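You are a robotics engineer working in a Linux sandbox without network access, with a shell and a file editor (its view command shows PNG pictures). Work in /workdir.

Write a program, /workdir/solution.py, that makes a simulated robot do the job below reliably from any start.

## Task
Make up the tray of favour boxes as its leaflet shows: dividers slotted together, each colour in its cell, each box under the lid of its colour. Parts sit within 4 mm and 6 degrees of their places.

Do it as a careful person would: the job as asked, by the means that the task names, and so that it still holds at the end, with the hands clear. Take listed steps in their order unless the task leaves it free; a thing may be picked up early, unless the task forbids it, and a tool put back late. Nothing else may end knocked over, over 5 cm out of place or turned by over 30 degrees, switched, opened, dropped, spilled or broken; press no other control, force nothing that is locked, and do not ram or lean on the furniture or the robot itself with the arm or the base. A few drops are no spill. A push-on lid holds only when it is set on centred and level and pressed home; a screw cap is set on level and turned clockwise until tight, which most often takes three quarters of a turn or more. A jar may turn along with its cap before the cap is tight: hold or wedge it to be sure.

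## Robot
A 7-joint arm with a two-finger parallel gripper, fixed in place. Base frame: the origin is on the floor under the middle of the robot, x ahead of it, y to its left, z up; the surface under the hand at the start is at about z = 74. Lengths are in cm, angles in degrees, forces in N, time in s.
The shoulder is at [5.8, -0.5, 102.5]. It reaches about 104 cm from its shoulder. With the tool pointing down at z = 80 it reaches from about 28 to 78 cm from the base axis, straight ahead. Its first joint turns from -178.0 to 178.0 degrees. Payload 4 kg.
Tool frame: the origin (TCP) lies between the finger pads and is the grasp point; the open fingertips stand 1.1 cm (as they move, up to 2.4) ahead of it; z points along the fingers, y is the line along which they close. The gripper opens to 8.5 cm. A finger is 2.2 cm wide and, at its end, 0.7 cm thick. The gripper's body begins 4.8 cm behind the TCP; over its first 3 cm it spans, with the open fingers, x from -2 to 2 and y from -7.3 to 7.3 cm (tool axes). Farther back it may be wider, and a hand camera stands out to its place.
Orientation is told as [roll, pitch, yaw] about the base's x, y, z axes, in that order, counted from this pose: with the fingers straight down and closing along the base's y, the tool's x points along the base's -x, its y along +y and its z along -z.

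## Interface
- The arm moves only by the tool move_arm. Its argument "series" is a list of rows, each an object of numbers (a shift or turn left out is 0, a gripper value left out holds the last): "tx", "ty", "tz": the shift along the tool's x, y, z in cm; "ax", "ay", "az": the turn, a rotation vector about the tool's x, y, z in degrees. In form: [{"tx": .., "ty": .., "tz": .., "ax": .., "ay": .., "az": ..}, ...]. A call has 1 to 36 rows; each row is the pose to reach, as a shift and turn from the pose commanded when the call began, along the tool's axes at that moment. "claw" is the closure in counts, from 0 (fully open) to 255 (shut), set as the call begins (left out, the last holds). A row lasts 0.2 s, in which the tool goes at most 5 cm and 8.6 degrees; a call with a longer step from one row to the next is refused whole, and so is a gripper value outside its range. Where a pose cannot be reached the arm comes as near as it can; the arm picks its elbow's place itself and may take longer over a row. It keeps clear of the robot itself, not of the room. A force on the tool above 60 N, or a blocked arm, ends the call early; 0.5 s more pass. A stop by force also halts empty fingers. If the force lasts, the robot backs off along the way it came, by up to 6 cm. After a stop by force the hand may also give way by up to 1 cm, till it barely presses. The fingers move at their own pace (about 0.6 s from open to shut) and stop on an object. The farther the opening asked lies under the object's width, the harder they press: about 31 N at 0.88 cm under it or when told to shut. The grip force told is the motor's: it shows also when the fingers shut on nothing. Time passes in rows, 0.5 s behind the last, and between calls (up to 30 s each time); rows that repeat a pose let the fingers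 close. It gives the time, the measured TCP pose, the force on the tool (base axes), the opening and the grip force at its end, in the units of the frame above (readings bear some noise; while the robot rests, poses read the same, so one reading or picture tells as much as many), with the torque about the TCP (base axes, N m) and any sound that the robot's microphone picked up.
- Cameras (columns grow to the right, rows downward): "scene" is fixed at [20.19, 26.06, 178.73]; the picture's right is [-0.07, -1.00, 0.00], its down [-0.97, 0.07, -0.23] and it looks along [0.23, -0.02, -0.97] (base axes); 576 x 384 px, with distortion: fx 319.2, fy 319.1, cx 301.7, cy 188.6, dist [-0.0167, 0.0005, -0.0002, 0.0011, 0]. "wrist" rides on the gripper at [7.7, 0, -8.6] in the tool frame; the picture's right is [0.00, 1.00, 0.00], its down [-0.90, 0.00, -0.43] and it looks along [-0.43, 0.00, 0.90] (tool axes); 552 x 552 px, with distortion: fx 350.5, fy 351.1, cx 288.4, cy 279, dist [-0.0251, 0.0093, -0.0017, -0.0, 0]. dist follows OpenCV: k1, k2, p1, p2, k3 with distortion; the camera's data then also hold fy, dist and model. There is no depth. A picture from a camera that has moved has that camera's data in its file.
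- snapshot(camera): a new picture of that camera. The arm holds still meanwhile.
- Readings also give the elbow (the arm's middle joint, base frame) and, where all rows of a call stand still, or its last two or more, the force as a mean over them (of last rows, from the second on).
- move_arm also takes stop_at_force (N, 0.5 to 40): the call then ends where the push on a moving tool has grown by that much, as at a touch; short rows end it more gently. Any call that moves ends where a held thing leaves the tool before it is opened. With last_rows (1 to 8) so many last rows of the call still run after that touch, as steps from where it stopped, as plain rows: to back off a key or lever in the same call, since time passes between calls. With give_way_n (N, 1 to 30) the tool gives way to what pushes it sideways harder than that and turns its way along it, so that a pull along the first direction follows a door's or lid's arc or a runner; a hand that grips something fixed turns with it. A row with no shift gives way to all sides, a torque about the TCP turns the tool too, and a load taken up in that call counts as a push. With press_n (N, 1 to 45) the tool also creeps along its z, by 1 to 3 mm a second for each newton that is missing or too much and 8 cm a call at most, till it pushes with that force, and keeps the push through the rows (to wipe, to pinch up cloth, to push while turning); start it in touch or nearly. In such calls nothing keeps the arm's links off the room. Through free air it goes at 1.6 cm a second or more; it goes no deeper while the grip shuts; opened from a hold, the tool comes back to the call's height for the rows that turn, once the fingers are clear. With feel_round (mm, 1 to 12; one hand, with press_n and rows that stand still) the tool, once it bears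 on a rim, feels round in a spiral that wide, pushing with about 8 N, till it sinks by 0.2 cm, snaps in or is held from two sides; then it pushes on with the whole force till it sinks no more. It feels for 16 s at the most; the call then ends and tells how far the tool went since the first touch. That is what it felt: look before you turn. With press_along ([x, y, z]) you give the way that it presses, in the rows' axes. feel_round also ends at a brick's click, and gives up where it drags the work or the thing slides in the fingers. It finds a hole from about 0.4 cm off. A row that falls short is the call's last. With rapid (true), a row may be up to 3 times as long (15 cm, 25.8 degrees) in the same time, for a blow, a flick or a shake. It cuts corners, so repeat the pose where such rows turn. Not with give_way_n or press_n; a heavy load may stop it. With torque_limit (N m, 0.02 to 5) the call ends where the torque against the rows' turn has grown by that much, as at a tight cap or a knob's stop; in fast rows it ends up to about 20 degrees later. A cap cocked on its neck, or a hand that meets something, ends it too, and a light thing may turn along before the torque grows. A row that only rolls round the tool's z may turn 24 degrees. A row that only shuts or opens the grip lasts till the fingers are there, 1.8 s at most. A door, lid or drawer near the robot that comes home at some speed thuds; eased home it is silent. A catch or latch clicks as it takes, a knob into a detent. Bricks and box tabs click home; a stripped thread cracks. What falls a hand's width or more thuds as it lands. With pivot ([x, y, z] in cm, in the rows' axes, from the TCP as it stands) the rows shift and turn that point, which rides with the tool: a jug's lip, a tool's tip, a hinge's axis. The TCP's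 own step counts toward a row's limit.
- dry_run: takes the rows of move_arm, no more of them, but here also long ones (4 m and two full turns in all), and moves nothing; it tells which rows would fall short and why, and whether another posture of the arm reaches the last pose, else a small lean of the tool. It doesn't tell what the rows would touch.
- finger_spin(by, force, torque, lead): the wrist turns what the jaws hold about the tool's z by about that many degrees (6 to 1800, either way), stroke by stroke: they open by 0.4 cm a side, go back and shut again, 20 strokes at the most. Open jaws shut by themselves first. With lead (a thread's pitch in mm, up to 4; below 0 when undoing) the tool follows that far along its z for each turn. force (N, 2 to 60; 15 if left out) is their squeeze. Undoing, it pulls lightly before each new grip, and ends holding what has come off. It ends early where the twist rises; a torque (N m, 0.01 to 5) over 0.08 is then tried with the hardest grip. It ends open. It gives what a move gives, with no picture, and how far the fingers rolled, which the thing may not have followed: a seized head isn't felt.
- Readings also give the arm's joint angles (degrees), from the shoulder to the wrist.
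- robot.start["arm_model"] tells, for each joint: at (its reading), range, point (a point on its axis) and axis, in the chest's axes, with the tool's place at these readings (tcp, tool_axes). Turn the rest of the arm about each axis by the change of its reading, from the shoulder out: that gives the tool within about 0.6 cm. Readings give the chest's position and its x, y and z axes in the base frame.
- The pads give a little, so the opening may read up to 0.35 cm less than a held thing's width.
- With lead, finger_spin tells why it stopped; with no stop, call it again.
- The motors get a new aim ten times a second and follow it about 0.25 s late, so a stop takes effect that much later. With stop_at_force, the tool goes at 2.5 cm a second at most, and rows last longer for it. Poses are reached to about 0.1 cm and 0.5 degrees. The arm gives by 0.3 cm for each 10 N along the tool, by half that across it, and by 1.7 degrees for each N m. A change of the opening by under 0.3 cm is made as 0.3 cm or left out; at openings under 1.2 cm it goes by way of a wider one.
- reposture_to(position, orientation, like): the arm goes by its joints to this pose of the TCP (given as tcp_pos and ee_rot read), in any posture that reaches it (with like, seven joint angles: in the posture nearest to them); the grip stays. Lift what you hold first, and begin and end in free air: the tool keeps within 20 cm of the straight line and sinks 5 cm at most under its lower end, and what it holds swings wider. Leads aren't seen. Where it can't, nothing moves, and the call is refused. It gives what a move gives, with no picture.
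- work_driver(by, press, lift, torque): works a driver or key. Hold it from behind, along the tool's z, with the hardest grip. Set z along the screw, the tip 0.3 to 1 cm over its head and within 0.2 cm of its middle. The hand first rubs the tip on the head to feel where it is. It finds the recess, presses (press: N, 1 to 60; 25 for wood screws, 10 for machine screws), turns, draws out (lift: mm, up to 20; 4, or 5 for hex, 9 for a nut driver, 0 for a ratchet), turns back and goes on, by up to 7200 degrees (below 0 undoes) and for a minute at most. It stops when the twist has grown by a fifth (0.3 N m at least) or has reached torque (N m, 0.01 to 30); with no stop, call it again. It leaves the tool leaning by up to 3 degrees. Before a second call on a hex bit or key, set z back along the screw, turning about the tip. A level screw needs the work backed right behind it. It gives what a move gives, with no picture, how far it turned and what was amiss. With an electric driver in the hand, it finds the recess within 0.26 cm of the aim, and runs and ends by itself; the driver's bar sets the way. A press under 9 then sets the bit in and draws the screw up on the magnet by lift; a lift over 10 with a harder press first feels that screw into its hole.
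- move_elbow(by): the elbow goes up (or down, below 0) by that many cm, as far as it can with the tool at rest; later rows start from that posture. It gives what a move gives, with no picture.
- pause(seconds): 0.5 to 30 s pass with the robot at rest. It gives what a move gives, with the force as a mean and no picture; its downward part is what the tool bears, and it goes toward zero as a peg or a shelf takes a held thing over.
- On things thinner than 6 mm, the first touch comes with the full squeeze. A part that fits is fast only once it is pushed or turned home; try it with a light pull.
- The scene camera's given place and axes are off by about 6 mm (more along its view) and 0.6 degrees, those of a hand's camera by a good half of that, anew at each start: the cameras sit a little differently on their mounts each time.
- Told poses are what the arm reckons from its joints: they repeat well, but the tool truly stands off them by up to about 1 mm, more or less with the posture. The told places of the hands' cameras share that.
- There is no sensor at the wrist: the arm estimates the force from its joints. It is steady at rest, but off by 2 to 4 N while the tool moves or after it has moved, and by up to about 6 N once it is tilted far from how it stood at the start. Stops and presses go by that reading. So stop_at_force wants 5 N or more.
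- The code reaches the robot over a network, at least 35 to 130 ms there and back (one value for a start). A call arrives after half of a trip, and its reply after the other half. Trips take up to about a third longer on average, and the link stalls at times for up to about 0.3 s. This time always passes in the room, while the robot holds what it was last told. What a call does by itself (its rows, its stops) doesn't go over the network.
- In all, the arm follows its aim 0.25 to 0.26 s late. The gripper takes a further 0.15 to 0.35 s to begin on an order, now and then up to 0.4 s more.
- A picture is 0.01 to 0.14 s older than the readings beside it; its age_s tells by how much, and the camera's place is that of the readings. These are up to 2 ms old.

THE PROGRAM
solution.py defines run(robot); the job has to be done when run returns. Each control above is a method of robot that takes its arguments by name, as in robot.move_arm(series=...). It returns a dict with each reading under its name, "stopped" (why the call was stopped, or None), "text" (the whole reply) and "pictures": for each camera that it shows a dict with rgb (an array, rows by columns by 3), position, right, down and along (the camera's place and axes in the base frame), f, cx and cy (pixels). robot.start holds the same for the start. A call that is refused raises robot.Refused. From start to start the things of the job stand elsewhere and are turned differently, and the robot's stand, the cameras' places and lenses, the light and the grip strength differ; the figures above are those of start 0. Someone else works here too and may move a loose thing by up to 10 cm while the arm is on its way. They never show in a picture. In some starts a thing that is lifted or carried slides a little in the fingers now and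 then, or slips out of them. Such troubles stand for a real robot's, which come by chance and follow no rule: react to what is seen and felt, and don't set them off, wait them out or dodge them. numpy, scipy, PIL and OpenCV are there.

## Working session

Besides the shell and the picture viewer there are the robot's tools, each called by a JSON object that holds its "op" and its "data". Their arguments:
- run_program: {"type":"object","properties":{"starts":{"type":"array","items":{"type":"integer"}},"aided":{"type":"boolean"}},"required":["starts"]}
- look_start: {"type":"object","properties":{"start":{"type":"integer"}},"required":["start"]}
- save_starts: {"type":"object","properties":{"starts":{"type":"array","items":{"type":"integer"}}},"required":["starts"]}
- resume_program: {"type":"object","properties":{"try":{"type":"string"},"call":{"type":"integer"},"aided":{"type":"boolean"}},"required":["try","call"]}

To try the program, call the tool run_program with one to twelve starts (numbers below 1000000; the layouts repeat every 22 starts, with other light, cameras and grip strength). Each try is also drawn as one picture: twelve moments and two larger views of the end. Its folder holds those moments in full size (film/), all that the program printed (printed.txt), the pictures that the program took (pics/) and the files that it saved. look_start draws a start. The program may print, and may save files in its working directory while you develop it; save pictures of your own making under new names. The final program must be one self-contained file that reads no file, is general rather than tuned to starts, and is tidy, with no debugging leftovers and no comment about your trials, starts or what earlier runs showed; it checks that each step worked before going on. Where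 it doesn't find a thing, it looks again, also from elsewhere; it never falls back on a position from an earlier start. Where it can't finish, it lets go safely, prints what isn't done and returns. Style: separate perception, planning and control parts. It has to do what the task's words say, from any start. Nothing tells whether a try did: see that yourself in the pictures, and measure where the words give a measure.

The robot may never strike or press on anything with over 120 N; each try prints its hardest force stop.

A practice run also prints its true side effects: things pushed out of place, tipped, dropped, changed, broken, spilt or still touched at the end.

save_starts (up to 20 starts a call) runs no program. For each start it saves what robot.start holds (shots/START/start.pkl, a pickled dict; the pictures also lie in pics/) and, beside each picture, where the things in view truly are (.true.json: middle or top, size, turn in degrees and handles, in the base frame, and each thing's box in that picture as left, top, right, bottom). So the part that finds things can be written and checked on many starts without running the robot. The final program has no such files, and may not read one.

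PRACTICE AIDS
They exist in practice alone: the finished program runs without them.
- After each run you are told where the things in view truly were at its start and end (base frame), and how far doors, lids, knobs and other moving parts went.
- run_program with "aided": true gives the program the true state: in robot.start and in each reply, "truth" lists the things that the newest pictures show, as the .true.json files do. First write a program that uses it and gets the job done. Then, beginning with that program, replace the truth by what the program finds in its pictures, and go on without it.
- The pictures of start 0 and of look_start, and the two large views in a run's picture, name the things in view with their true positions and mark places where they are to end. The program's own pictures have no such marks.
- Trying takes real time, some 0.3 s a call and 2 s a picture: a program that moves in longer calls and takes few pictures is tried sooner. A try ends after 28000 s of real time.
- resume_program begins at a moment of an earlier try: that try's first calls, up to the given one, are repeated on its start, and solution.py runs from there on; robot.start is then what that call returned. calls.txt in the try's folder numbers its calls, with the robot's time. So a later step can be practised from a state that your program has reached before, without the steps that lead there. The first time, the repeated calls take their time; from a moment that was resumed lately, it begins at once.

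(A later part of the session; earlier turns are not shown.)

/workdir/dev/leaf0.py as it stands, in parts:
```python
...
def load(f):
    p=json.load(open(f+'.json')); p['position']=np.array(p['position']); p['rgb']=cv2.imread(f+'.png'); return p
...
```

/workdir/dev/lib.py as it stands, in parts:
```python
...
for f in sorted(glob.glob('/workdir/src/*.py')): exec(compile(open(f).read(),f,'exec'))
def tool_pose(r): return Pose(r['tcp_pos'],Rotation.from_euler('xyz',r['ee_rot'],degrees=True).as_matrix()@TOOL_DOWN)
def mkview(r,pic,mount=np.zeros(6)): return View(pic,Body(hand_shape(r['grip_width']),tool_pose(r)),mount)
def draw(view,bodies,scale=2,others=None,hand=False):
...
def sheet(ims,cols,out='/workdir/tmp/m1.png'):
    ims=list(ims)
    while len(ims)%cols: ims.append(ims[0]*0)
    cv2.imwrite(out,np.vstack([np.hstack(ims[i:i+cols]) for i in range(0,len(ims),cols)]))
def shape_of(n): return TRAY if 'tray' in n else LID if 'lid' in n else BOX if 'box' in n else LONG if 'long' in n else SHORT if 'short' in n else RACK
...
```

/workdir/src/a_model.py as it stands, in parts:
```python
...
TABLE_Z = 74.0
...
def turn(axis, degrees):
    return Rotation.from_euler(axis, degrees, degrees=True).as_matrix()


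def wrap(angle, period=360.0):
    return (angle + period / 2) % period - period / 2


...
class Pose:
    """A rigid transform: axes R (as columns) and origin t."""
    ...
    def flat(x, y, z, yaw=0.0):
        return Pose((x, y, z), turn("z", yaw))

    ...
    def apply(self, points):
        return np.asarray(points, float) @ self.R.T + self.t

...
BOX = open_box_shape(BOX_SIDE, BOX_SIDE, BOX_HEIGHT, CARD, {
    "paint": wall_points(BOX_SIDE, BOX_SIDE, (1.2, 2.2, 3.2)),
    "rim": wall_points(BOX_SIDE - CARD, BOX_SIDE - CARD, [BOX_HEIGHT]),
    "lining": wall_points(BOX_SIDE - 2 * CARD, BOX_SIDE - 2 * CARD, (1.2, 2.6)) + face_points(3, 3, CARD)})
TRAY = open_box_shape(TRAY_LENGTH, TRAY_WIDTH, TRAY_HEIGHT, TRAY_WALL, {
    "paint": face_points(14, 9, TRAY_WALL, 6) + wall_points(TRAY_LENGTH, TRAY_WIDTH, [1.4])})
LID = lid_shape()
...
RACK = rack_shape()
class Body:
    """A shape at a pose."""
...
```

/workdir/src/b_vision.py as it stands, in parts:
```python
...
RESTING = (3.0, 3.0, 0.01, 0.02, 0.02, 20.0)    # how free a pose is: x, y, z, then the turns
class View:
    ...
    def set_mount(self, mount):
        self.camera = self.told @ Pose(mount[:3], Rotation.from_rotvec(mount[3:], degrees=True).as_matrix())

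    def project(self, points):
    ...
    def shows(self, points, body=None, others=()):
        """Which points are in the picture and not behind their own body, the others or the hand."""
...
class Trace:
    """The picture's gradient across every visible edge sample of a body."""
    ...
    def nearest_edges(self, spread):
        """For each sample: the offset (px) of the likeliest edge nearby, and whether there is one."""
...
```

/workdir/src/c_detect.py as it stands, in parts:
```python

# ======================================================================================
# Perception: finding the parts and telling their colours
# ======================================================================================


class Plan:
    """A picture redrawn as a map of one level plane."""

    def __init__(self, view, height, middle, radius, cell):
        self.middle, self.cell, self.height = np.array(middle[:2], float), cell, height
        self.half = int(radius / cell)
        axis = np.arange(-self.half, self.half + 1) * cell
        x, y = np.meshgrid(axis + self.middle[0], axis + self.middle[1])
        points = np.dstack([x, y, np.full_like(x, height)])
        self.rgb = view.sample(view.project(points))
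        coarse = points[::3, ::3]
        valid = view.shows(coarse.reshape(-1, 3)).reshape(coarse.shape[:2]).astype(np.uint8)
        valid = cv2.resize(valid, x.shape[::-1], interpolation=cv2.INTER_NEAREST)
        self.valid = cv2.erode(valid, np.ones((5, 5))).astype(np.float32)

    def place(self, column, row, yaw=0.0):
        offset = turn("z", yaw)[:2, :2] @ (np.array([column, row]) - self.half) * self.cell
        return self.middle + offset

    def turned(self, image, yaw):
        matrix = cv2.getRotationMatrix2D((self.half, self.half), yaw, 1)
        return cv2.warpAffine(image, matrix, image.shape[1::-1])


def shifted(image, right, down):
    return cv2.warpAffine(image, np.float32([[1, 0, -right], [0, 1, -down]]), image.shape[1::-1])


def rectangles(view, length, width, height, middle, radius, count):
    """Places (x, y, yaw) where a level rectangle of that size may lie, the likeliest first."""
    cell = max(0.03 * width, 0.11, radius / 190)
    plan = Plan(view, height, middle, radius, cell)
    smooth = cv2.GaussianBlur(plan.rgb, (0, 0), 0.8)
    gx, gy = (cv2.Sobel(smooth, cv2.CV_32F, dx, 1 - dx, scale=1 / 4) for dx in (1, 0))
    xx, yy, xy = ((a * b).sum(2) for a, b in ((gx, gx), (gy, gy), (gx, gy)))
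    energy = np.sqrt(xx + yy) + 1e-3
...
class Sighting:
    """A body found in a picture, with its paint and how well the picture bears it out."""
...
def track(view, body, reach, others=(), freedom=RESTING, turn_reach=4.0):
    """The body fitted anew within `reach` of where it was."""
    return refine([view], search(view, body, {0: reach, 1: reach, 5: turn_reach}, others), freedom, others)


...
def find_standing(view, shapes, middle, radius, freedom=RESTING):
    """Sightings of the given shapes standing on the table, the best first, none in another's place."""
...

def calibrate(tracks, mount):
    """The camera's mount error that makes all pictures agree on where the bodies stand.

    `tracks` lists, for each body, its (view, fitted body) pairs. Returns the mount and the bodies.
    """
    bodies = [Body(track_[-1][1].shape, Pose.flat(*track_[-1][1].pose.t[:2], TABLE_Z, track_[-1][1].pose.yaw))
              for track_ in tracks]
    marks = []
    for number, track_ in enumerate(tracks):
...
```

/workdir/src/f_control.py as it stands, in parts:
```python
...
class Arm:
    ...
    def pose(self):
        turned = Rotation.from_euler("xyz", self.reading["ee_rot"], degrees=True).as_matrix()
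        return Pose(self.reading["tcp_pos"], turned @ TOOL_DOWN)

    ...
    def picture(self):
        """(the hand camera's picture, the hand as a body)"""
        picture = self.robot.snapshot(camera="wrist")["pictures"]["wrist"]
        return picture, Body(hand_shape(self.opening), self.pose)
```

View /workdir/start0/pics/000_scene.png

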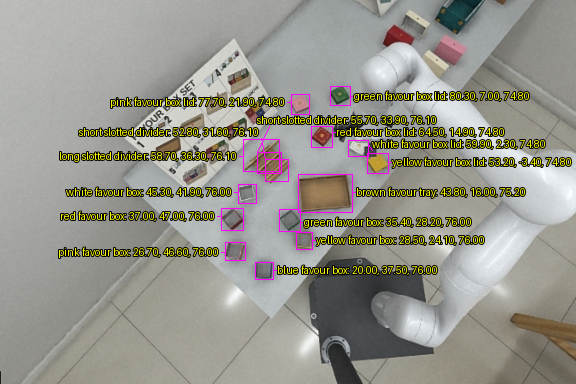

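```bash
cd /workdir; sed -i 's/def tool_pose(r)/def read_pose(r)/; s/,tool_pose(r)),mount/,read_pose(r)),mount/' dev/lib.py; cat tmp/tab2.py | head -30; nproc; python - <<'E'
import pickle
L=pickle.load(open('runs/007_start3/log.pkl','rb'))
print(len(L)); 
for t in L[0][3]: print(t)
print(L[0][1].keys()); print({k:v for k,v in L[0][2].items() if k!='rgb'})
E
```

```text
import json, pickle, numpy as np
def truth(s):
    T={}
    for c in ('scene','wrist'):
        for t in json.load(open(f'shots/{s}/pics/000_{c}.true.json'))['things']:
            T[(t['name'],tuple(t['centre']))]=t
    return list(T.values())
if __name__=='__main__':
  for s in range(0,22):
    out=[]
    for t in truth(s):
        c=t['centre']; r=np.hypot(c[0]-6,c[1]); az=np.degrees(np.arctan2(c[1],c[0]-6))
        if r>69:
            n=t['name'].replace('favour ','').replace('slotted ','').replace('box lid','lid')
            out.append(f"{n} r{r:.0f} rel{(t['yaw']-az+45)%90-45:.0f}")
    print(s,' | '.join(out))
2
11
{'name': 'brown favour tray', 'centre': [38.5, 31.6, 75.2], 'size': [16.5, 11.1, 2.5], 'yaw': 40.0, 'tilt': 0, 'foot_top_z': [74.0, 76.5]}
{'name': 'long slotted divider', 'centre': [52.3, 47.8, 76.1], 'size': [15.8, 0.4, 2.2], 'yaw': -51.0, 'tilt': 0, 'foot_top_z': [75.0, 77.2]}
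{'name': 'short slotted divider', 'centre': [46.4, 43.0, 76.1], 'size': [10.4, 0.4, 2.2], 'yaw': -51.0, 'tilt': 0, 'foot_top_z': [75.0, 77.2]}
{'name': 'short slotted divider', 'centre': [49.4, 45.4, 76.1], 'size': [10.4, 0.4, 2.2], 'yaw': -51.0, 'tilt': 0, 'foot_top_z': [75.0, 77.2]}
{'name': 'red favour box', 'centre': [18.5, 44.8, 76.0], 'size': [4.8, 4.8, 4.0], 'yaw': 138.0, 'tilt': 0, 'foot_top_z': [74.0, 78.0]}
{'name': 'red favour box lid', 'centre': [44.6, 14.3, 74.8], 'size': [5.2, 5.2, 1.6], 'yaw': 72.0, 'tilt': 0, 'foot_top_z': [74.0, 75.6]}
{'name': 'yellow favour box', 'centre': [22.4, 34.2, 76.0], 'size': [4.8, 4.8, 4.0], 'yaw': -110.0, 'tilt': 0, 'foot_top_z': [74.0, 78.0]}
{'name': 'yellow favour box lid', 'centre': [63.2, 3.9, 74.8], 'size': [5.2, 5.2, 1.6], 'yaw': 121.0, 'tilt': 0, 'foot_top_z': [74.0, 75.6]}
{'name': 'green favour box', 'centre': [35.0, 55.6, 76.0], 'size': [4.8, 4.8, 4.0], 'yaw': 77.0, 'tilt': 0, 'foot_top_z': [74.0, 78.0]}
{'name': 'green favour box lid', 'centre': [54.6, 12.3, 74.8], 'size': [5.2, 5.2, 1.6], 'yaw': -42.0, 'tilt': 0, 'foot_top_z': [74.0, 75.6]}
{'name': 'pink favour box', 'centre': [30.0, 64.4, 76.0], 'size': [4.8, 4.8, 4.0], 'yaw': 158.0, 'tilt': 0, 'foot_top_z': [74.0, 78.0]}
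{'name': 'pink favour box lid', 'centre': [73.0, 30.9, 74.8], 'size': [5.2, 5.2, 1.6], 'yaw': -158.0, 'tilt': 0, 'foot_top_z': [74.0, 75.6]}
{'name': 'blue favour box', 'centre': [9.9, 52.7, 76.0], 'size': [4.8, 4.8, 4.0], 'yaw': 177.0, 'tilt': 0, 'foot_top_z': [74.0, 78.0]}
{'name': 'blue favour box lid', 'centre': [49.6, 24.8, 74.8], 'size': [5.2, 5.2, 1.6], 'yaw': -32.0, 'tilt': 0, 'foot_top_z': [74.0, 75.6]}
{'name': 'white favour box', 'centre': [31.4, 46.2, 76.0], 'size': [4.8, 4.8, 4.0], 'yaw': -76.0, 'tilt': 0, 'foot_top_z': [74.0, 78.0]}
{'name': 'white favour box lid', 'centre': [59.5, 19.3, 74.8], 'size': [5.2, 5.2, 1.6], 'yaw': 69.0, 'tilt': 0, 'foot_top_z': [74.0, 75.6]}
dict_keys(['stopped', 'text', 'time_s', 'tcp_pos', 'ee_rot', 'wrist_force', 'ft_torque', 'grip_width', 'gripper_force', 'joint angles', 'elbow', "joints allow a turn about the tool's z of", 'chest position', 'chest axes'])
{'position': array([ 25.72,  54.32, 116.59]), 'right': array([ 9.412e-01, -3.378e-01, -5.000e-04]), 'down': array([-0.304 , -0.8477,  0.4347]), 'along': array([-0.1473, -0.409 , -0.9006]), 'f': 350.5, 'cx': 288.4, 'cy': 279.0, 'fy': 351.1, 'dist': array([-0.0251,  0.0093, -0.0017, -0.    ,  0.    ]), 'model': 'radial', 'age_s': 0.026}
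```

```bash
cd /workdir; cat > dev/t4.py <<'E'
exec(open('/workdir/dev/lib.py').read())
import time
def alltruth(L):
    T={}
    for _,_,_,tr in L:
        for t in tr or []: T[(t['name'],tuple(t['centre']))]=t
    return list(T.values())
def footprint(view):
    d=view.camera.R[:,2]; return view.camera.t+d*(TABLE_Z-view.camera.t[2])/d[2]
if __name__=='__main__':
  for s in map(int,sys.argv[1:]):
    L=pickle.load(open(f'/workdir/runs/007_start{s}/log.pkl','rb')); T=alltruth(L)
    V=[mkview(r,p) for _,r,p,_ in L]
    t0=time.time()
    tray=[t for t in T if 'tray' in t['name']][0]
    LOOSE=(3,3,1.0,1.0,1.0,20)
    c=[]
    for i,v in enumerate(V[:7]):
        for g in find_standing(v,[TRAY],footprint(v),34,LOOSE): c.append((g.merit,i,g))
    c.sort(key=lambda x:-x[0])
    print(s,'tray',tray['centre'],[(round(m,2),i,np.round(g.body.pose.t[:2],1).tolist()) for m,i,g in c],round(time.time()-t0,1))
    g=c[0][2]; tr=[(g.view,g.body)]
    for v in V[7:]:
        f=find_standing(v,[TRAY],g.body.middle,14,LOOSE)
        if f: tr.append((v,f[0].body))
        else: print('miss')
    m,b,sc=calibrate([tr],np.zeros(6))
    print('  mount',m,b[0].pose.t,round(b[0].pose.yaw,2),tray['yaw'],round(sc,3),round(time.time()-t0,1))
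E
python dev/t4.py 1 2 3 4 5 6 > tmp/o1.txt & python dev/t4.py 7 8 9 10 11 > tmp/o2.txt; wait; cat tmp/o1.txt tmp/o2.txt
```

```text
1 tray [57.5, 14.5, 75.2] [(np.float64(0.77), 4, [57.7, 14.5]), (np.float64(0.7), 1, [57.6, 14.9]), (np.float64(0.68), 2, [57.6, 14.3]), (np.float64(0.42), 0, [32.9, 43.8])] 2.0
  mount [-0.024  0.909  0.071  0.987 -0.084 -0.813] [57.604 14.483 74.   ] 90.93 -90.0 0.846 3.8
2 tray [47.9, 19.9, 75.2] [(np.float64(0.77), 1, [48.0, 20.3]), (np.float64(0.75), 2, [48.1, 20.2]), (np.float64(0.55), 5, [49.4, 21.4])] 2.0
  mount [-0.194  0.157  0.056 -0.482  0.715 -0.818] [47.908 19.883 74.   ] 38.37 38.0 0.511 3.6
3 tray [38.5, 31.6, 75.2] [(np.float64(0.76), 0, [38.3, 31.8]), (np.float64(0.75), 1, [38.6, 32.0])] 1.6
  mount [-0.077  0.48   0.059  0.176  0.431 -0.039] [38.448 31.553 74.   ] 39.63 40.0 0.188 2.7
4 tray [49.9, 25.4, 75.2] [(np.float64(0.84), 1, [50.2, 25.6]), (np.float64(0.83), 2, [50.2, 25.6]), (np.float64(0.72), 5, [50.0, 25.7])] 1.2
  mount [ 0.082  0.055  0.229 -0.169 -0.193  0.398] [49.914 25.446 74.   ] 44.53 -135.0 0.263 2.1
5 tray [50.3, 15.1, 75.2] [(np.float64(0.71), 2, [50.6, 15.4]), (np.float64(0.62), 4, [50.2, 15.5]), (np.float64(0.58), 1, [50.3, 15.8])] 1.6
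  mount [-0.069  0.662 -0.127  1.1    0.636 -1.809] [50.324 15.233 74.   ] 98.61 -84.0 0.662 2.4
6 tray [50.6, 30.8, 75.2] [(np.float64(0.93), 1, [50.9, 30.8]), (np.float64(0.77), 5, [50.8, 30.9])] 1.3
  mount [-0.082  0.048  0.015 -0.276 -0.012 -0.378] [50.617 30.768 74.   ] 135.61 -44.0 0.225 2.3
7 tray [37.9, 46.5, 75.2] [(np.float64(0.87), 0, [37.6, 46.6]), (np.float64(0.69), 6, [37.7, 47.0]), (np.float64(0.63), 1, [37.6, 46.5]), (np.float64(0.61), 5, [37.8, 46.8])] 2.2
  mount [ 0.664  1.08  -0.003  1.701 -0.851  0.848] [37.881 46.43  74.   ] 119.89 121.0 0.564 3.8
8 tray [49.0, 22.3, 75.2] [(np.float64(0.88), 1, [49.2, 22.2]), (np.float64(0.85), 2, [49.0, 22.2]), (np.float64(0.79), 5, [49.1, 22.1])] 1.9
  mount [ 0.233 -0.004 -0.006  0.044 -0.644  0.497] [49.025 22.292 74.   ] 126.43 -53.0 0.249 3.6
9 tray [48.9, 8.6, 75.2] [(np.float64(0.73), 1, [48.7, 9.3]), (np.float64(0.69), 2, [49.1, 9.2])] 2.1
  mount [-0.048  0.129  0.01  -0.065  0.784 -0.391] [48.886  8.704 74.   ] 140.69 140.0 0.304 3.1
10 tray [39.6, 26.8, 75.2] [(np.float64(0.76), 0, [39.7, 27.0]), (np.float64(0.55), 5, [41.4, 27.6])] 2.0
  mount [ 0.339  1.629 -0.078  2.631 -0.481  1.399] [39.574 26.882 74.   ] 103.57 105.0 1.292 3.1
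11 tray [40.3, 33.6, 75.2] [(np.float64(0.74), 1, [40.7, 33.3]), (np.float64(0.7), 0, [39.8, 34.2])] 2.0
  mount [-0.109  0.514 -0.13   0.703  0.161 -1.251] [40.433 33.535 74.   ] 119.21 118.0 0.767 3.1
```

```bash
cd /workdir; cat > dev/t5.py <<'E'
exec(open('/workdir/dev/t4.py').read().split("if __name__")[0])
for s in map(int,sys.argv[1:]):
    L=pickle.load(open(f'/workdir/runs/007_start{s}/log.pkl','rb')); T=alltruth(L)
    V=[mkview(r,p) for _,r,p,_ in L]
    t0=time.time()
    tray=[t for t in T if 'tray' in t['name']][0]
    LOOSE=(3,3,1.0,1.0,1.0,20)
    tr=[]; ims=[]
    for v in V[7:]:
        f=find_standing(v,[TRAY],np.array(tray['centre']),14,LOOSE)
        tr.append((v,f[0].body)); ims.append(draw(v,[f[0].body],1)); print(round(f[0].support,2),f[0].body.pose.t,round(f[0].body.pose.tilt,2),round(f[0].body.pose.yaw,2))
    m=np.zeros(6)
    for k in range(4):
        m,b,sc=calibrate([tr],m)
        print(s,'  mount',m,b[0].pose.t,round(b[0].pose.yaw,2),tray['yaw'],round(sc,3),round(time.time()-t0,1))
        tr=[(v,track(v,b[0],0.3,freedom=(1,1,.1,.2,.2,2))) for v in V[7:]]
    ims+=[draw(v,b,1) for v in V[7:]]
    sheet(ims,4)
E
python dev/t5.py 1 7 10
```

```text
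0.83 [57.301 14.202 74.008] 0.89 89.7
0.75 [57.954 14.064 73.987] 0.52 89.68
0.79 [57.774 14.799 74.022] 0.52 89.77
0.77 [57.093 14.927 73.99 ] 0.31 89.75
1   mount [-0.172  0.921  0.118  1.146 -0.027  1.495] [57.522 14.498 74.   ] 88.33 -90.0 0.487 0.9
1   mount [ 0.083  0.301  0.145 -0.074 -0.84   3.065] [57.524 14.499 74.   ] 86.65 -90.0 0.233 1.1
1   mount [ 0.125  0.283  0.145 -0.12  -0.934  3.101] [57.524 14.497 74.   ] 86.58 -90.0 0.228 1.3
1   mount [ 0.117  0.283  0.141 -0.117 -0.909  3.048] [57.524 14.499 74.   ] 86.64 -90.0 0.238 1.5
0.87 [38.106 46.488 73.766] 1.57 121.17
0.69 [38.324 46.856 73.991] 0.95 121.38
0.72 [37.561 46.682 74.088] 0.52 120.98
0.76 [37.63  46.283 73.97 ] 0.48 121.06
7   mount [ 0.567  0.922  0.005  1.507 -0.951  1.269] [37.933 46.575 74.   ] 119.32 121.0 0.518 0.7
7   mount [ 1.175  0.43  -0.081  0.555 -2.318  2.745] [37.836 46.47  74.   ] 117.66 121.0 0.635 0.9
7   mount [ 0.376 -0.066 -0.359 -0.273 -0.299  0.505] [37.824 46.491 74.   ] 120.46 121.0 0.248 1.0
7   mount [ 0.239 -0.024 -0.387 -0.17   0.022  0.235] [37.817 46.499 74.   ] 120.8 121.0 0.239 1.1
0.93 [39.7   26.657 73.816] 0.18 105.26
0.65 [40.33  27.08  73.923] 0.01 105.27
0.98 [39.543 27.023 73.873] 0.32 105.24
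0.78 [39.179 26.745 73.93 ] 0.31 105.19
10   mount [-0.518  1.106 -0.052  1.756  1.66  -1.857] [39.644 26.87  74.   ] 107.52 105.0 0.634 0.7
10   mount [ 0.222  0.134 -0.036 -0.148 -0.374  0.645] [39.615 26.851 74.   ] 104.5 105.0 0.264 0.9
10   mount [ 0.107  0.128 -0.015 -0.153 -0.073  0.285] [39.612 26.859 74.   ] 104.95 105.0 0.261 1.1
10   mount [ 0.109  0.128 -0.016 -0.153 -0.077  0.296] [39.612 26.859 74.   ] 104.94 105.0 0.267 1.3
```

View /workdir/tmp/m1.png

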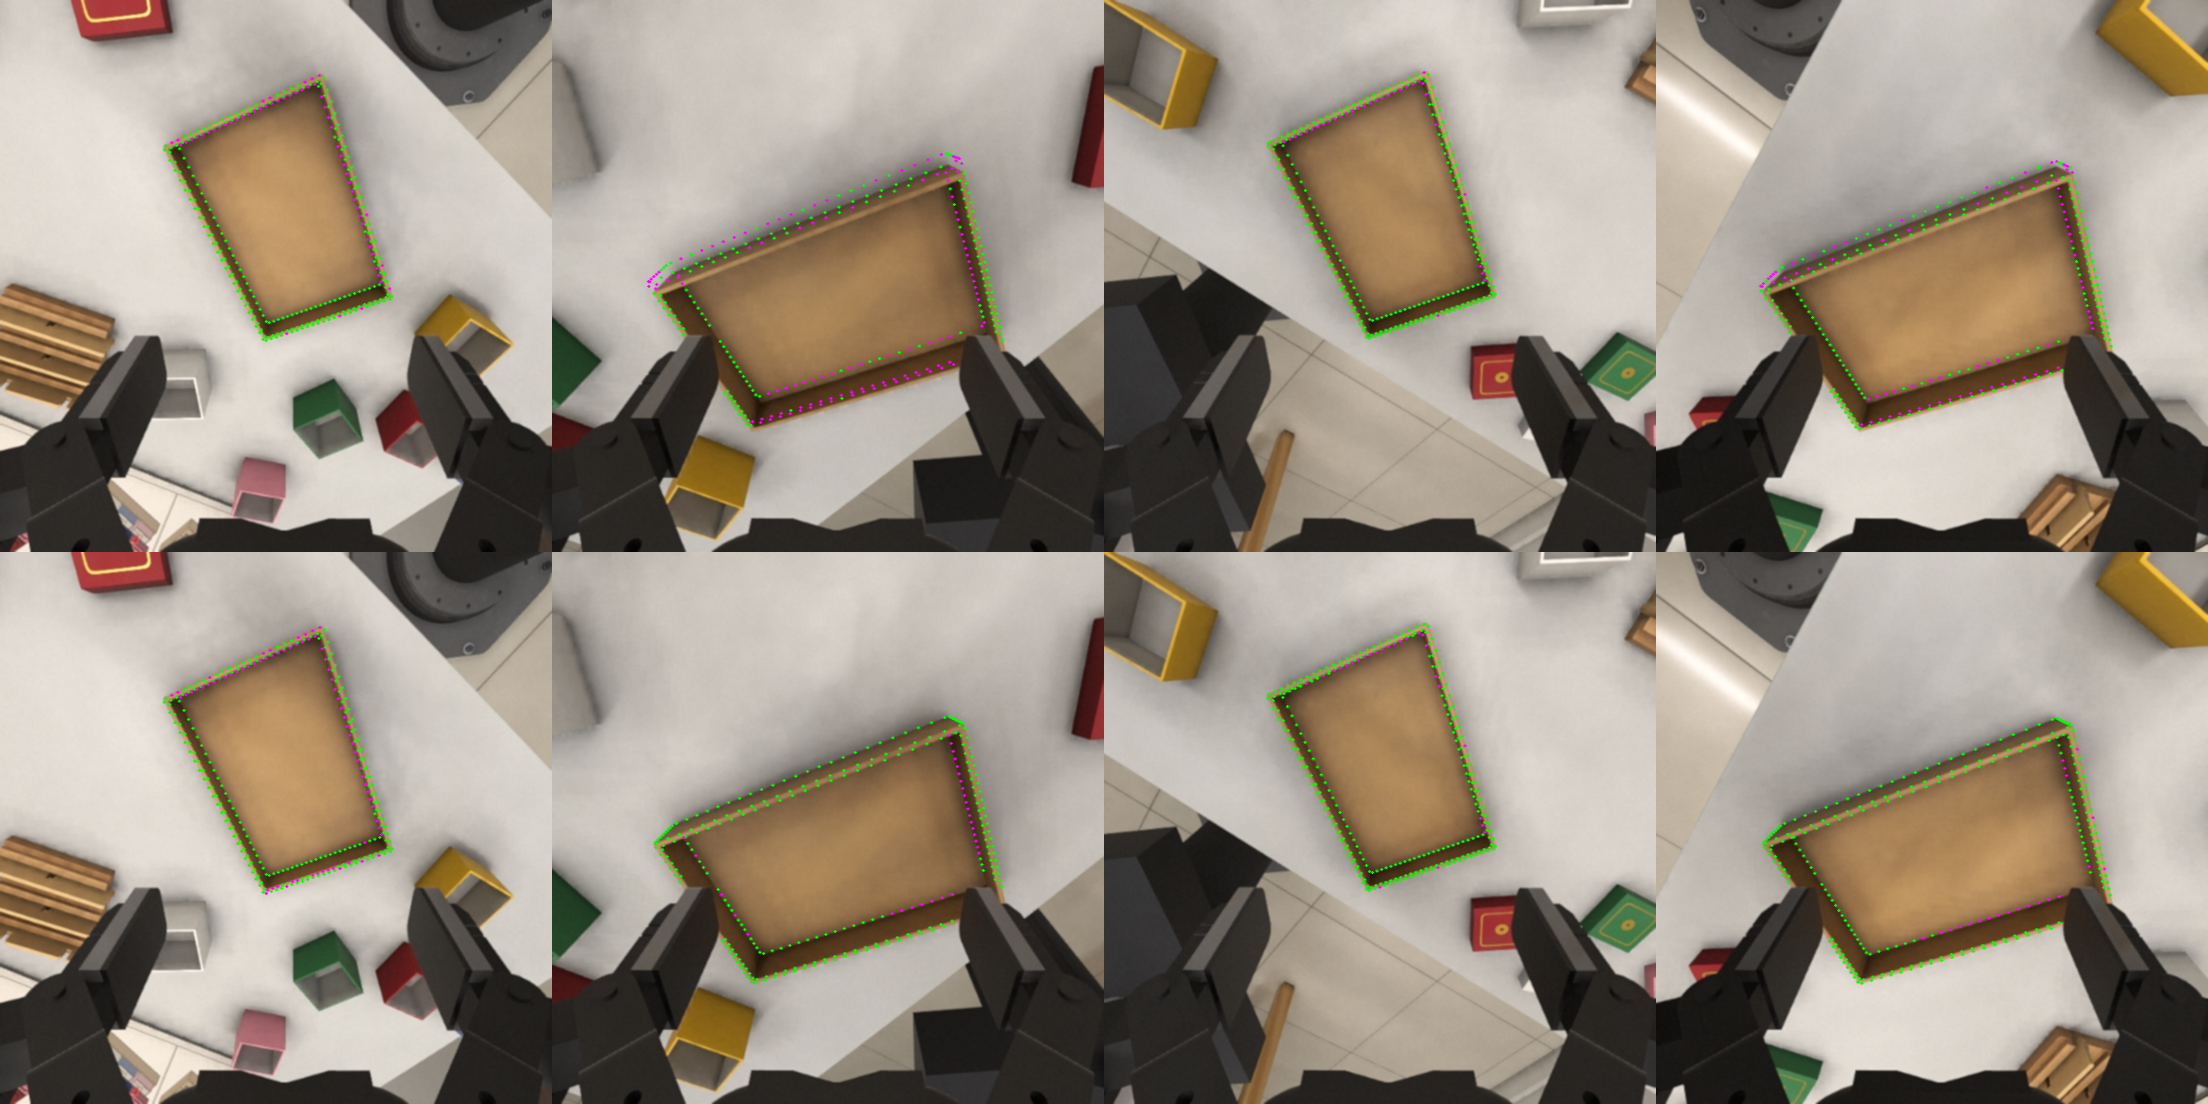

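```bash
cd /workdir; python - <<'E'
import re
s=open('src/c_detect.py').read()
i=s.index('def calibrate(')
open('src/c_detect.py','w').write(s[:i].rstrip()+'\n')
open('src/d_world.py','w').write('''

# ======================================================================================
# Perception: calibrating the hand's camera, and the map of the table
# ======================================================================================

UNCALIBRATED = (3.0, 3.0, 1.0, 1.0, 1.0, 20.0)


def symmetry(shape):
    return 90 if shape in (BOX, LID) else 180


def footprint(view):
    """Where the middle of the picture falls on the table."""
    ray = view.camera.R[:, 2]
    return view.camera.t + ray * (TABLE_Z - view.camera.t[2]) / ray[2]


def sweep(view, shapes, freedom=RESTING):
    """Sightings of the given shapes anywhere on the table in this picture."""
    return find_standing(view, shapes, footprint(view), 0.85 * (view.camera.t[2] - TABLE_Z), freedom)


def adjust(tracks, mount):
    """The mount error that makes all pictures agree on where the bodies stand.

    `tracks` lists, for each body, its sightings. Returns the mount, the bodies and the scatter (px).
    """
    firsts = [sightings[0].body for sightings in tracks]
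    marks = []
    for number, sightings in enumerate(tracks):
        for sighting in sightings:
            view, body, period = sighting.view, sighting.body, symmetry(sighting.body.shape)
            trace = Trace(view, body, (), 3)
            offset, found = trace.nearest_edges(1.0)
            twist = Pose(R=turn("z", period * round((body.pose.yaw - firsts[number].pose.yaw) / period)))
            marks.append((number, view, twist.apply(body.shape.points[trace.index]), trace.normals,
                          trace.pixels + offset[:, None] * trace.normals, trace.weights * found))
    weight = np.concatenate([mark[5] for mark in marks])

    def poses(x):
        return [Pose.flat(a, b, TABLE_Z, yaw) for a, b, yaw in x[6:].reshape(-1, 3)]

    def residuals(x):
        for view in {mark[1] for mark in marks}:
            view.set_mount(x[:6])
        placed = poses(x)
        return np.concatenate([((view.project(placed[number].apply(points)) - pixels) * normals).sum(1)
                               for number, view, points, normals, pixels, _ in marks])

    x = np.r_[mount, np.ravel([(*body.pose.t[:2], body.pose.yaw) for body in firsts])]
    base = residuals(x)
    jacobian = np.array([(residuals(x + 1e-3 * axis) - base) * 1e3 for axis in np.eye(len(x))]).T
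    for scale in (30, 10, 4, 2, 1, 0.6, 0.4, 0.4):
        error = residuals(x)
        robust = weight / (1 + (error / scale) ** 2)
        x = x - np.linalg.solve(jacobian.T @ (jacobian * robust[:, None]) + 0.1 * np.eye(len(x)),
                                jacobian.T @ (robust * error))
    scatter = float(np.median(np.abs(residuals(x)[weight > 0.5])))
    return x[:6], [Body(body.shape, pose) for body, pose in zip(firsts, poses(x))], scatter


def calibrate(views, sightings):
    """(mount, scatter) from rough sightings of the same things in pictures taken from several sides."""
    tracks = []
    for sighting in sorted(sightings, key=lambda s: -s.merit):
        same = [t for t in tracks if (t[0].body.shape, t[0].colour) == (sighting.body.shape, sighting.colour)]
        if not same:
            tracks.append([sighting])
        elif np.linalg.norm(same[0][0].body.middle - sighting.body.middle) < 2.5:
            same[0].append(sighting)
    mount, scatter = np.zeros(6), np.inf
    for reach in (0.4, 0.15, 0.1, None):
        tracks = [t for t in tracks if len(t) > 1]
        if len(tracks) < 3:
            return mount, np.inf
        mount, bodies, scatter = adjust(tracks, mount)
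        for view in views:
            view.set_mount(mount)
        if reach:
            tracks = [follow_through(views, body, reach, [b for b in bodies if b is not body]) for body in bodies]
    return mount, scatter


def follow_through(views, body, reach, others):
    """The good sightings of a body in those pictures that show it."""
    others = neighbours(body, others)
    sightings = [Sighting(view, track(view, body, reach, others, (1, 1, 0.05, 0.1, 0.1, 3), 1.5), others)
                 for view in views if view.shows(body.points()[::5]).mean() > 0.6]
    return [sighting for sighting in sightings if sighting.support > 0.6 and sighting.in_view > 0.5]


def neighbours(body, bodies, distance=8.0):
    """Those of the bodies that stand near enough to hide a part of this one."""
    return [other for other in bodies if other is not body
            and np.linalg.norm(other.middle - body.middle) < distance + (other.shape.size[0] + body.shape.size[0]) / 2]
''')
E
cat > dev/t6.py <<'E'
exec(open('/workdir/dev/t4.py').read().split("def footprint")[0])
for s in map(int,sys.argv[1:]):
    L=pickle.load(open(f'/workdir/runs/007_start{s}/log.pkl','rb')); T=alltruth(L)
    V=[mkview(r,p) for _,r,p,_ in L]
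    t0=time.time()
    S=[g for v in V for g in sweep(v,(TRAY,BOX,LID),UNCALIBRATED)]
    t1=time.time()
    m,sc=calibrate(V,S)
    print(s,len(S),m,round(sc,3),round(t1-t0,1),round(time.time()-t1,1))
    t1=time.time()
    S=[(i,g) for i,v in enumerate(V) for g in sweep(v,(TRAY,RACK,BOX,LID))]
    pickle.dump(m,open(f'/workdir/tmp/mount{s}.pkl','wb'))
    E=[];fp=[];seen={}
    for i,g in S:
        t=[t for t in T if shape_of(t['name']) is g.body.shape and np.hypot(*(np.array(t['centre'][:2])-g.body.pose.t[:2]))<1]
        if g.body.shape is RACK: t=[t for t in T if 'short' in t['name'] and np.hypot(*(np.array(t['centre'][:2])-g.body.pose.t[:2]))<1]
        if t and (g.colour in t[0]['name'] or g.body.shape is RACK):
            E.append([*(g.body.pose.t[:2]-t[0]['centre'][:2]),wrap(g.body.pose.yaw-t[0]['yaw'],90)]); seen.setdefault(t[0]['name'],[]).append(round(g.merit,2))
        else: fp.append((i,g.colour,g.body.shape.size[2],np.round(g.body.pose.t[:2]).tolist(),round(g.merit,2)))
    E=np.array(E); print('   err mean',E.mean(0),'sd',E.std(0),'max',abs(E).max(0),round(time.time()-t1,1))
    print('   weakest',sorted((float(max(v)),len(v),k) for k,v in seen.items())[:3],'missing',[t['name'] for t in T if t['name'] not in seen and 'long' not in t['name']])
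    print('   fp',[(a,b,float(c),d,float(e)) for a,b,c,d,e in fp])
E
export OMP_NUM_THREADS=1; python dev/t6.py 1 2 3 4 5 6 > tmp/o1.txt & python dev/t6.py 7 8 9 10 11 > tmp/o2.txt; wait; cat tmp/o1.txt tmp/o2.txt
```

```text
1 46 [ 0.018  0.221 -0.387 -0.065 -0.074 -0.104] 0.312 10.1 3.1
   err mean [0.01  0.021 0.021] sd [0.115 0.072 0.415] max [0.64  0.377 0.992] 13.5
   weakest [(0.58, 1, 'green favour box'), (0.59, 1, 'red favour box'), (0.65, 2, 'white favour box')] missing ['short slotted divider', 'short slotted divider']
   fp [(0, 'pink', 4.0, [28.0, 54.0], 0.39), (1, 'white', 4.0, [10.0, 44.0], 0.49), (1, 'white', 4.0, [64.0, 30.0], 0.43), (4, 'brown', 2.5, [59.0, 15.0], 0.57), (5, 'white', 4.0, [90.0, 30.0], 0.56), (6, 'pink', 4.0, [37.0, 59.0], 0.48), (6, 'white', 4.0, [37.0, 43.0], 0.42), (6, 'pink', 4.0, [42.0, 60.0], 0.42)]
2 43 [ 0.059  0.304 -0.121  0.041  0.169 -0.266] 0.338 10.1 3.8
   err mean [-0.012 -0.055 -0.18 ] sd [0.057 0.072 0.43 ] max [0.205 0.363 1.307] 13.1
   weakest [(0.65, 2, 'yellow favour box'), (0.67, 2, 'pink favour box'), (0.73, 2, 'green favour box')] missing ['short slotted divider', 'short slotted divider']
   fp [(1, 'white', 4.0, [34.0, 14.0], 0.49), (4, 'white', 1.6, [85.0, 36.0], 0.46), (5, 'white', 4.0, [71.0, 47.0], 0.48), (6, 'white', 4.0, [44.0, 72.0], 0.61), (7, 'brown', 1.0, [63.0, 28.0], 0.38)]
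3 47 [-0.111  0.463  0.088  0.16   0.505 -0.06 ] 0.292 9.5 4.0
   err mean [-0.003 -0.053  0.066] sd [0.044 0.033 0.327] max [0.102 0.133 0.881] 13.2
   weakest [(0.6, 1, 'pink favour box'), (0.66, 1, 'blue favour box'), (0.79, 3, 'green favour box')] missing ['short slotted divider', 'short slotted divider']
   fp [(0, 'brown', 2.5, [37.0, 33.0], 0.58), (0, 'yellow', 4.0, [45.0, 29.0], 0.45), (1, 'white', 4.0, [34.0, 14.0], 0.69), (4, 'white', 4.0, [97.0, -11.0], 0.48), (6, 'white', 4.0, [33.0, 47.0], 0.68), (6, 'white', 4.0, [44.0, 67.0], 0.44), (6, 'pink', 4.0, [66.0, 65.0], 0.39), (8, 'brown', 1.0, [42.0, 33.0], 0.44)]
4 46 [-0.086  0.042  0.275 -0.156  0.249 -0.041] 0.496 10.4 4.4
   err mean [0.028 0.112 0.277] sd [0.098 0.106 0.94 ] max [0.289 0.388 5.502] 12.6
   weakest [(0.64, 2, 'pink favour box'), (0.71, 2, 'green favour box'), (0.72, 4, 'white favour box')] missing ['short slotted divider', 'short slotted divider']
   fp [(0, 'white', 4.0, [35.0, 57.0], 0.57), (1, 'white', 4.0, [30.0, 25.0], 0.39), (4, 'white', 4.0, [57.0, -2.0], 0.46), (6, 'white', 4.0, [62.0, 64.0], 0.51)]
5 42 [ 0.011 -0.125 -0.163 -0.446  0.226  0.135] 0.523 7.0 2.3
   err mean [-0.081  0.11   0.251] sd [0.087 0.182 0.6  ] max [0.326 0.823 1.564] 7.1
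   weakest [(0.59, 2, 'pink favour box'), (0.63, 3, 'green favour box'), (0.69, 1, 'red favour box')] missing ['short slotted divider', 'short slotted divider']
   fp [(1, 'white', 4.0, [34.0, 14.0], 0.58)]
6 56 [-0.065  0.026  0.059 -0.303 -0.047 -0.302] 0.367 5.3 3.3
   err mean [-0.003 -0.059 -0.229] sd [0.117 0.114 0.458] max [0.67  0.673 2.342] 6.6
   weakest [(0.73, 4, 'white favour box'), (0.75, 3, 'blue favour box'), (0.77, 1, 'red favour box')] missing ['short slotted divider', 'short slotted divider']
   fp [(6, 'white', 4.0, [59.0, 67.0], 0.45)]
7 51 [ 0.283 -0.02  -0.369 -0.151 -0.073  0.064] 0.383 9.9 4.0
   err mean [-0.082  0.093  0.164] sd [0.127 0.122 0.508] max [0.767 0.391 2.486] 14.0
   weakest [(0.55, 1, 'red favour box'), (0.67, 3, 'green favour box'), (0.7, 3, 'yellow favour box')] missing ['short slotted divider', 'short slotted divider']
   fp [(0, 'white', 4.0, [32.0, 55.0], 0.45), (0, 'pink', 4.0, [46.0, 54.0], 0.45), (1, 'white', 4.0, [30.0, 24.0], 0.44), (4, 'white', 4.0, [54.0, 1.0], 0.49), (5, 'brown', 2.5, [39.0, 47.0], 0.57), (9, 'white', 4.0, [24.0, 53.0], 0.48)]
8 49 [ 0.104 -0.098  0.032 -0.155 -0.309 -0.051] 0.348 12.4 4.3
   err mean [ 0.047 -0.019  0.135] sd [0.09  0.131 0.628] max [0.413 0.656 3.32 ] 9.3
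   weakest [(0.72, 2, 'red favour box'), (0.75, 2, 'yellow favour box'), (0.81, 6, 'green favour box')] missing ['short slotted divider', 'short slotted divider']
   fp [(0, 'brown', 2.5, [48.0, 24.0], 0.49), (1, 'white', 4.0, [34.0, 14.0], 0.52), (5, 'white', 1.6, [77.0, 45.0], 0.41), (6, 'white', 4.0, [50.0, 63.0], 0.53)]
9 44 [ 0.075  0.13   0.012 -0.006  0.479 -0.142] 0.471 11.2 3.9
   err mean [-0.004  0.056  0.023] sd [0.055 0.057 0.54 ] max [0.188 0.174 1.361] 13.4
   weakest [(0.58, 4, 'yellow favour box'), (0.61, 3, 'pink favour box'), (0.66, 3, 'white favour box')] missing ['short slotted divider', 'short slotted divider']
   fp [(1, 'white', 4.0, [34.0, 14.0], 0.48), (4, 'brown', 2.5, [50.0, 10.0], 0.56), (5, 'white', 4.0, [57.0, 21.0], 0.58), (5, 'white', 4.0, [64.0, 52.0], 0.41)]
10 44 [ 0.134  0.08  -0.012 -0.267 -0.114 -0.073] 0.422 9.9 4.4
   err mean [-0.026  0.028  0.009] sd [0.057 0.061 0.393] max [0.236 0.221 0.949] 13.4
   weakest [(0.53, 2, 'pink favour box'), (0.54, 1, 'red favour box'), (0.67, 2, 'blue favour box')] missing []
   fp [(1, 'white', 4.0, [34.0, 14.0], 0.51), (2, 'brown', 2.5, [41.0, 27.0], 0.56), (3, 'yellow', 1.6, [69.0, 16.0], 0.7), (5, 'pink', 4.0, [51.0, 40.0], 0.59), (5, 'white', 1.6, [54.0, 63.0], 0.37), (6, 'white', 4.0, [51.0, 42.0], 0.5), (9, 'white', 4.0, [30.0, 19.0], 0.43)]
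11 41 [-0.312  0.114 -0.64   0.098  0.36  -0.12 ] 0.299 6.0 2.3
   err mean [ 0.108  0.031 -0.085] sd [0.182 0.157 0.322] max [0.836 0.771 0.94 ] 7.2
   weakest [(0.47, 1, 'short slotted divider'), (0.69, 1, 'pink favour box'), (0.78, 2, 'green favour box')] missing ['red favour box', 'green favour box lid']
   fp [(1, 'white', 4.0, [34.0, 14.0], 0.76), (2, 'brown', 2.5, [42.0, 31.0], 0.56), (4, 'white', 4.0, [97.0, -11.0], 0.48), (5, 'white', 4.0, [69.0, 65.0], 0.38), (6, 'white', 4.0, [49.0, 66.0], 0.57)]
```

```bash
cd /workdir; cat > dev/t7.py <<'E'
exec(open('/workdir/dev/t4.py').read().split("def footprint")[0])
s=int(sys.argv[1])
L=pickle.load(open(f'/workdir/runs/007_start{s}/log.pkl','rb')); T=alltruth(L)
m=pickle.load(open(f'/workdir/tmp/mount{s}.pkl','rb'))
V=[mkview(r,p,m) for _,r,p,_ in L]
ims=[]
for v in V[:7]+V[7:8]:
    S=sweep(v,(TRAY,RACK,BOX,LID))
    im=draw(v,[g.body for g in S],1)
    for g in S: cv2.putText(im,f'{g.colour[0]}{g.support:.2f}/{g.misfit:.1f}',tuple(int(x) for x in v.project(g.body.middle)+(-30,-25)),0,.4,(255,0,0),1)
    ims.append(im)
sheet(ims,4)
E
python dev/t7.py 11
```

```text
(no output)
```

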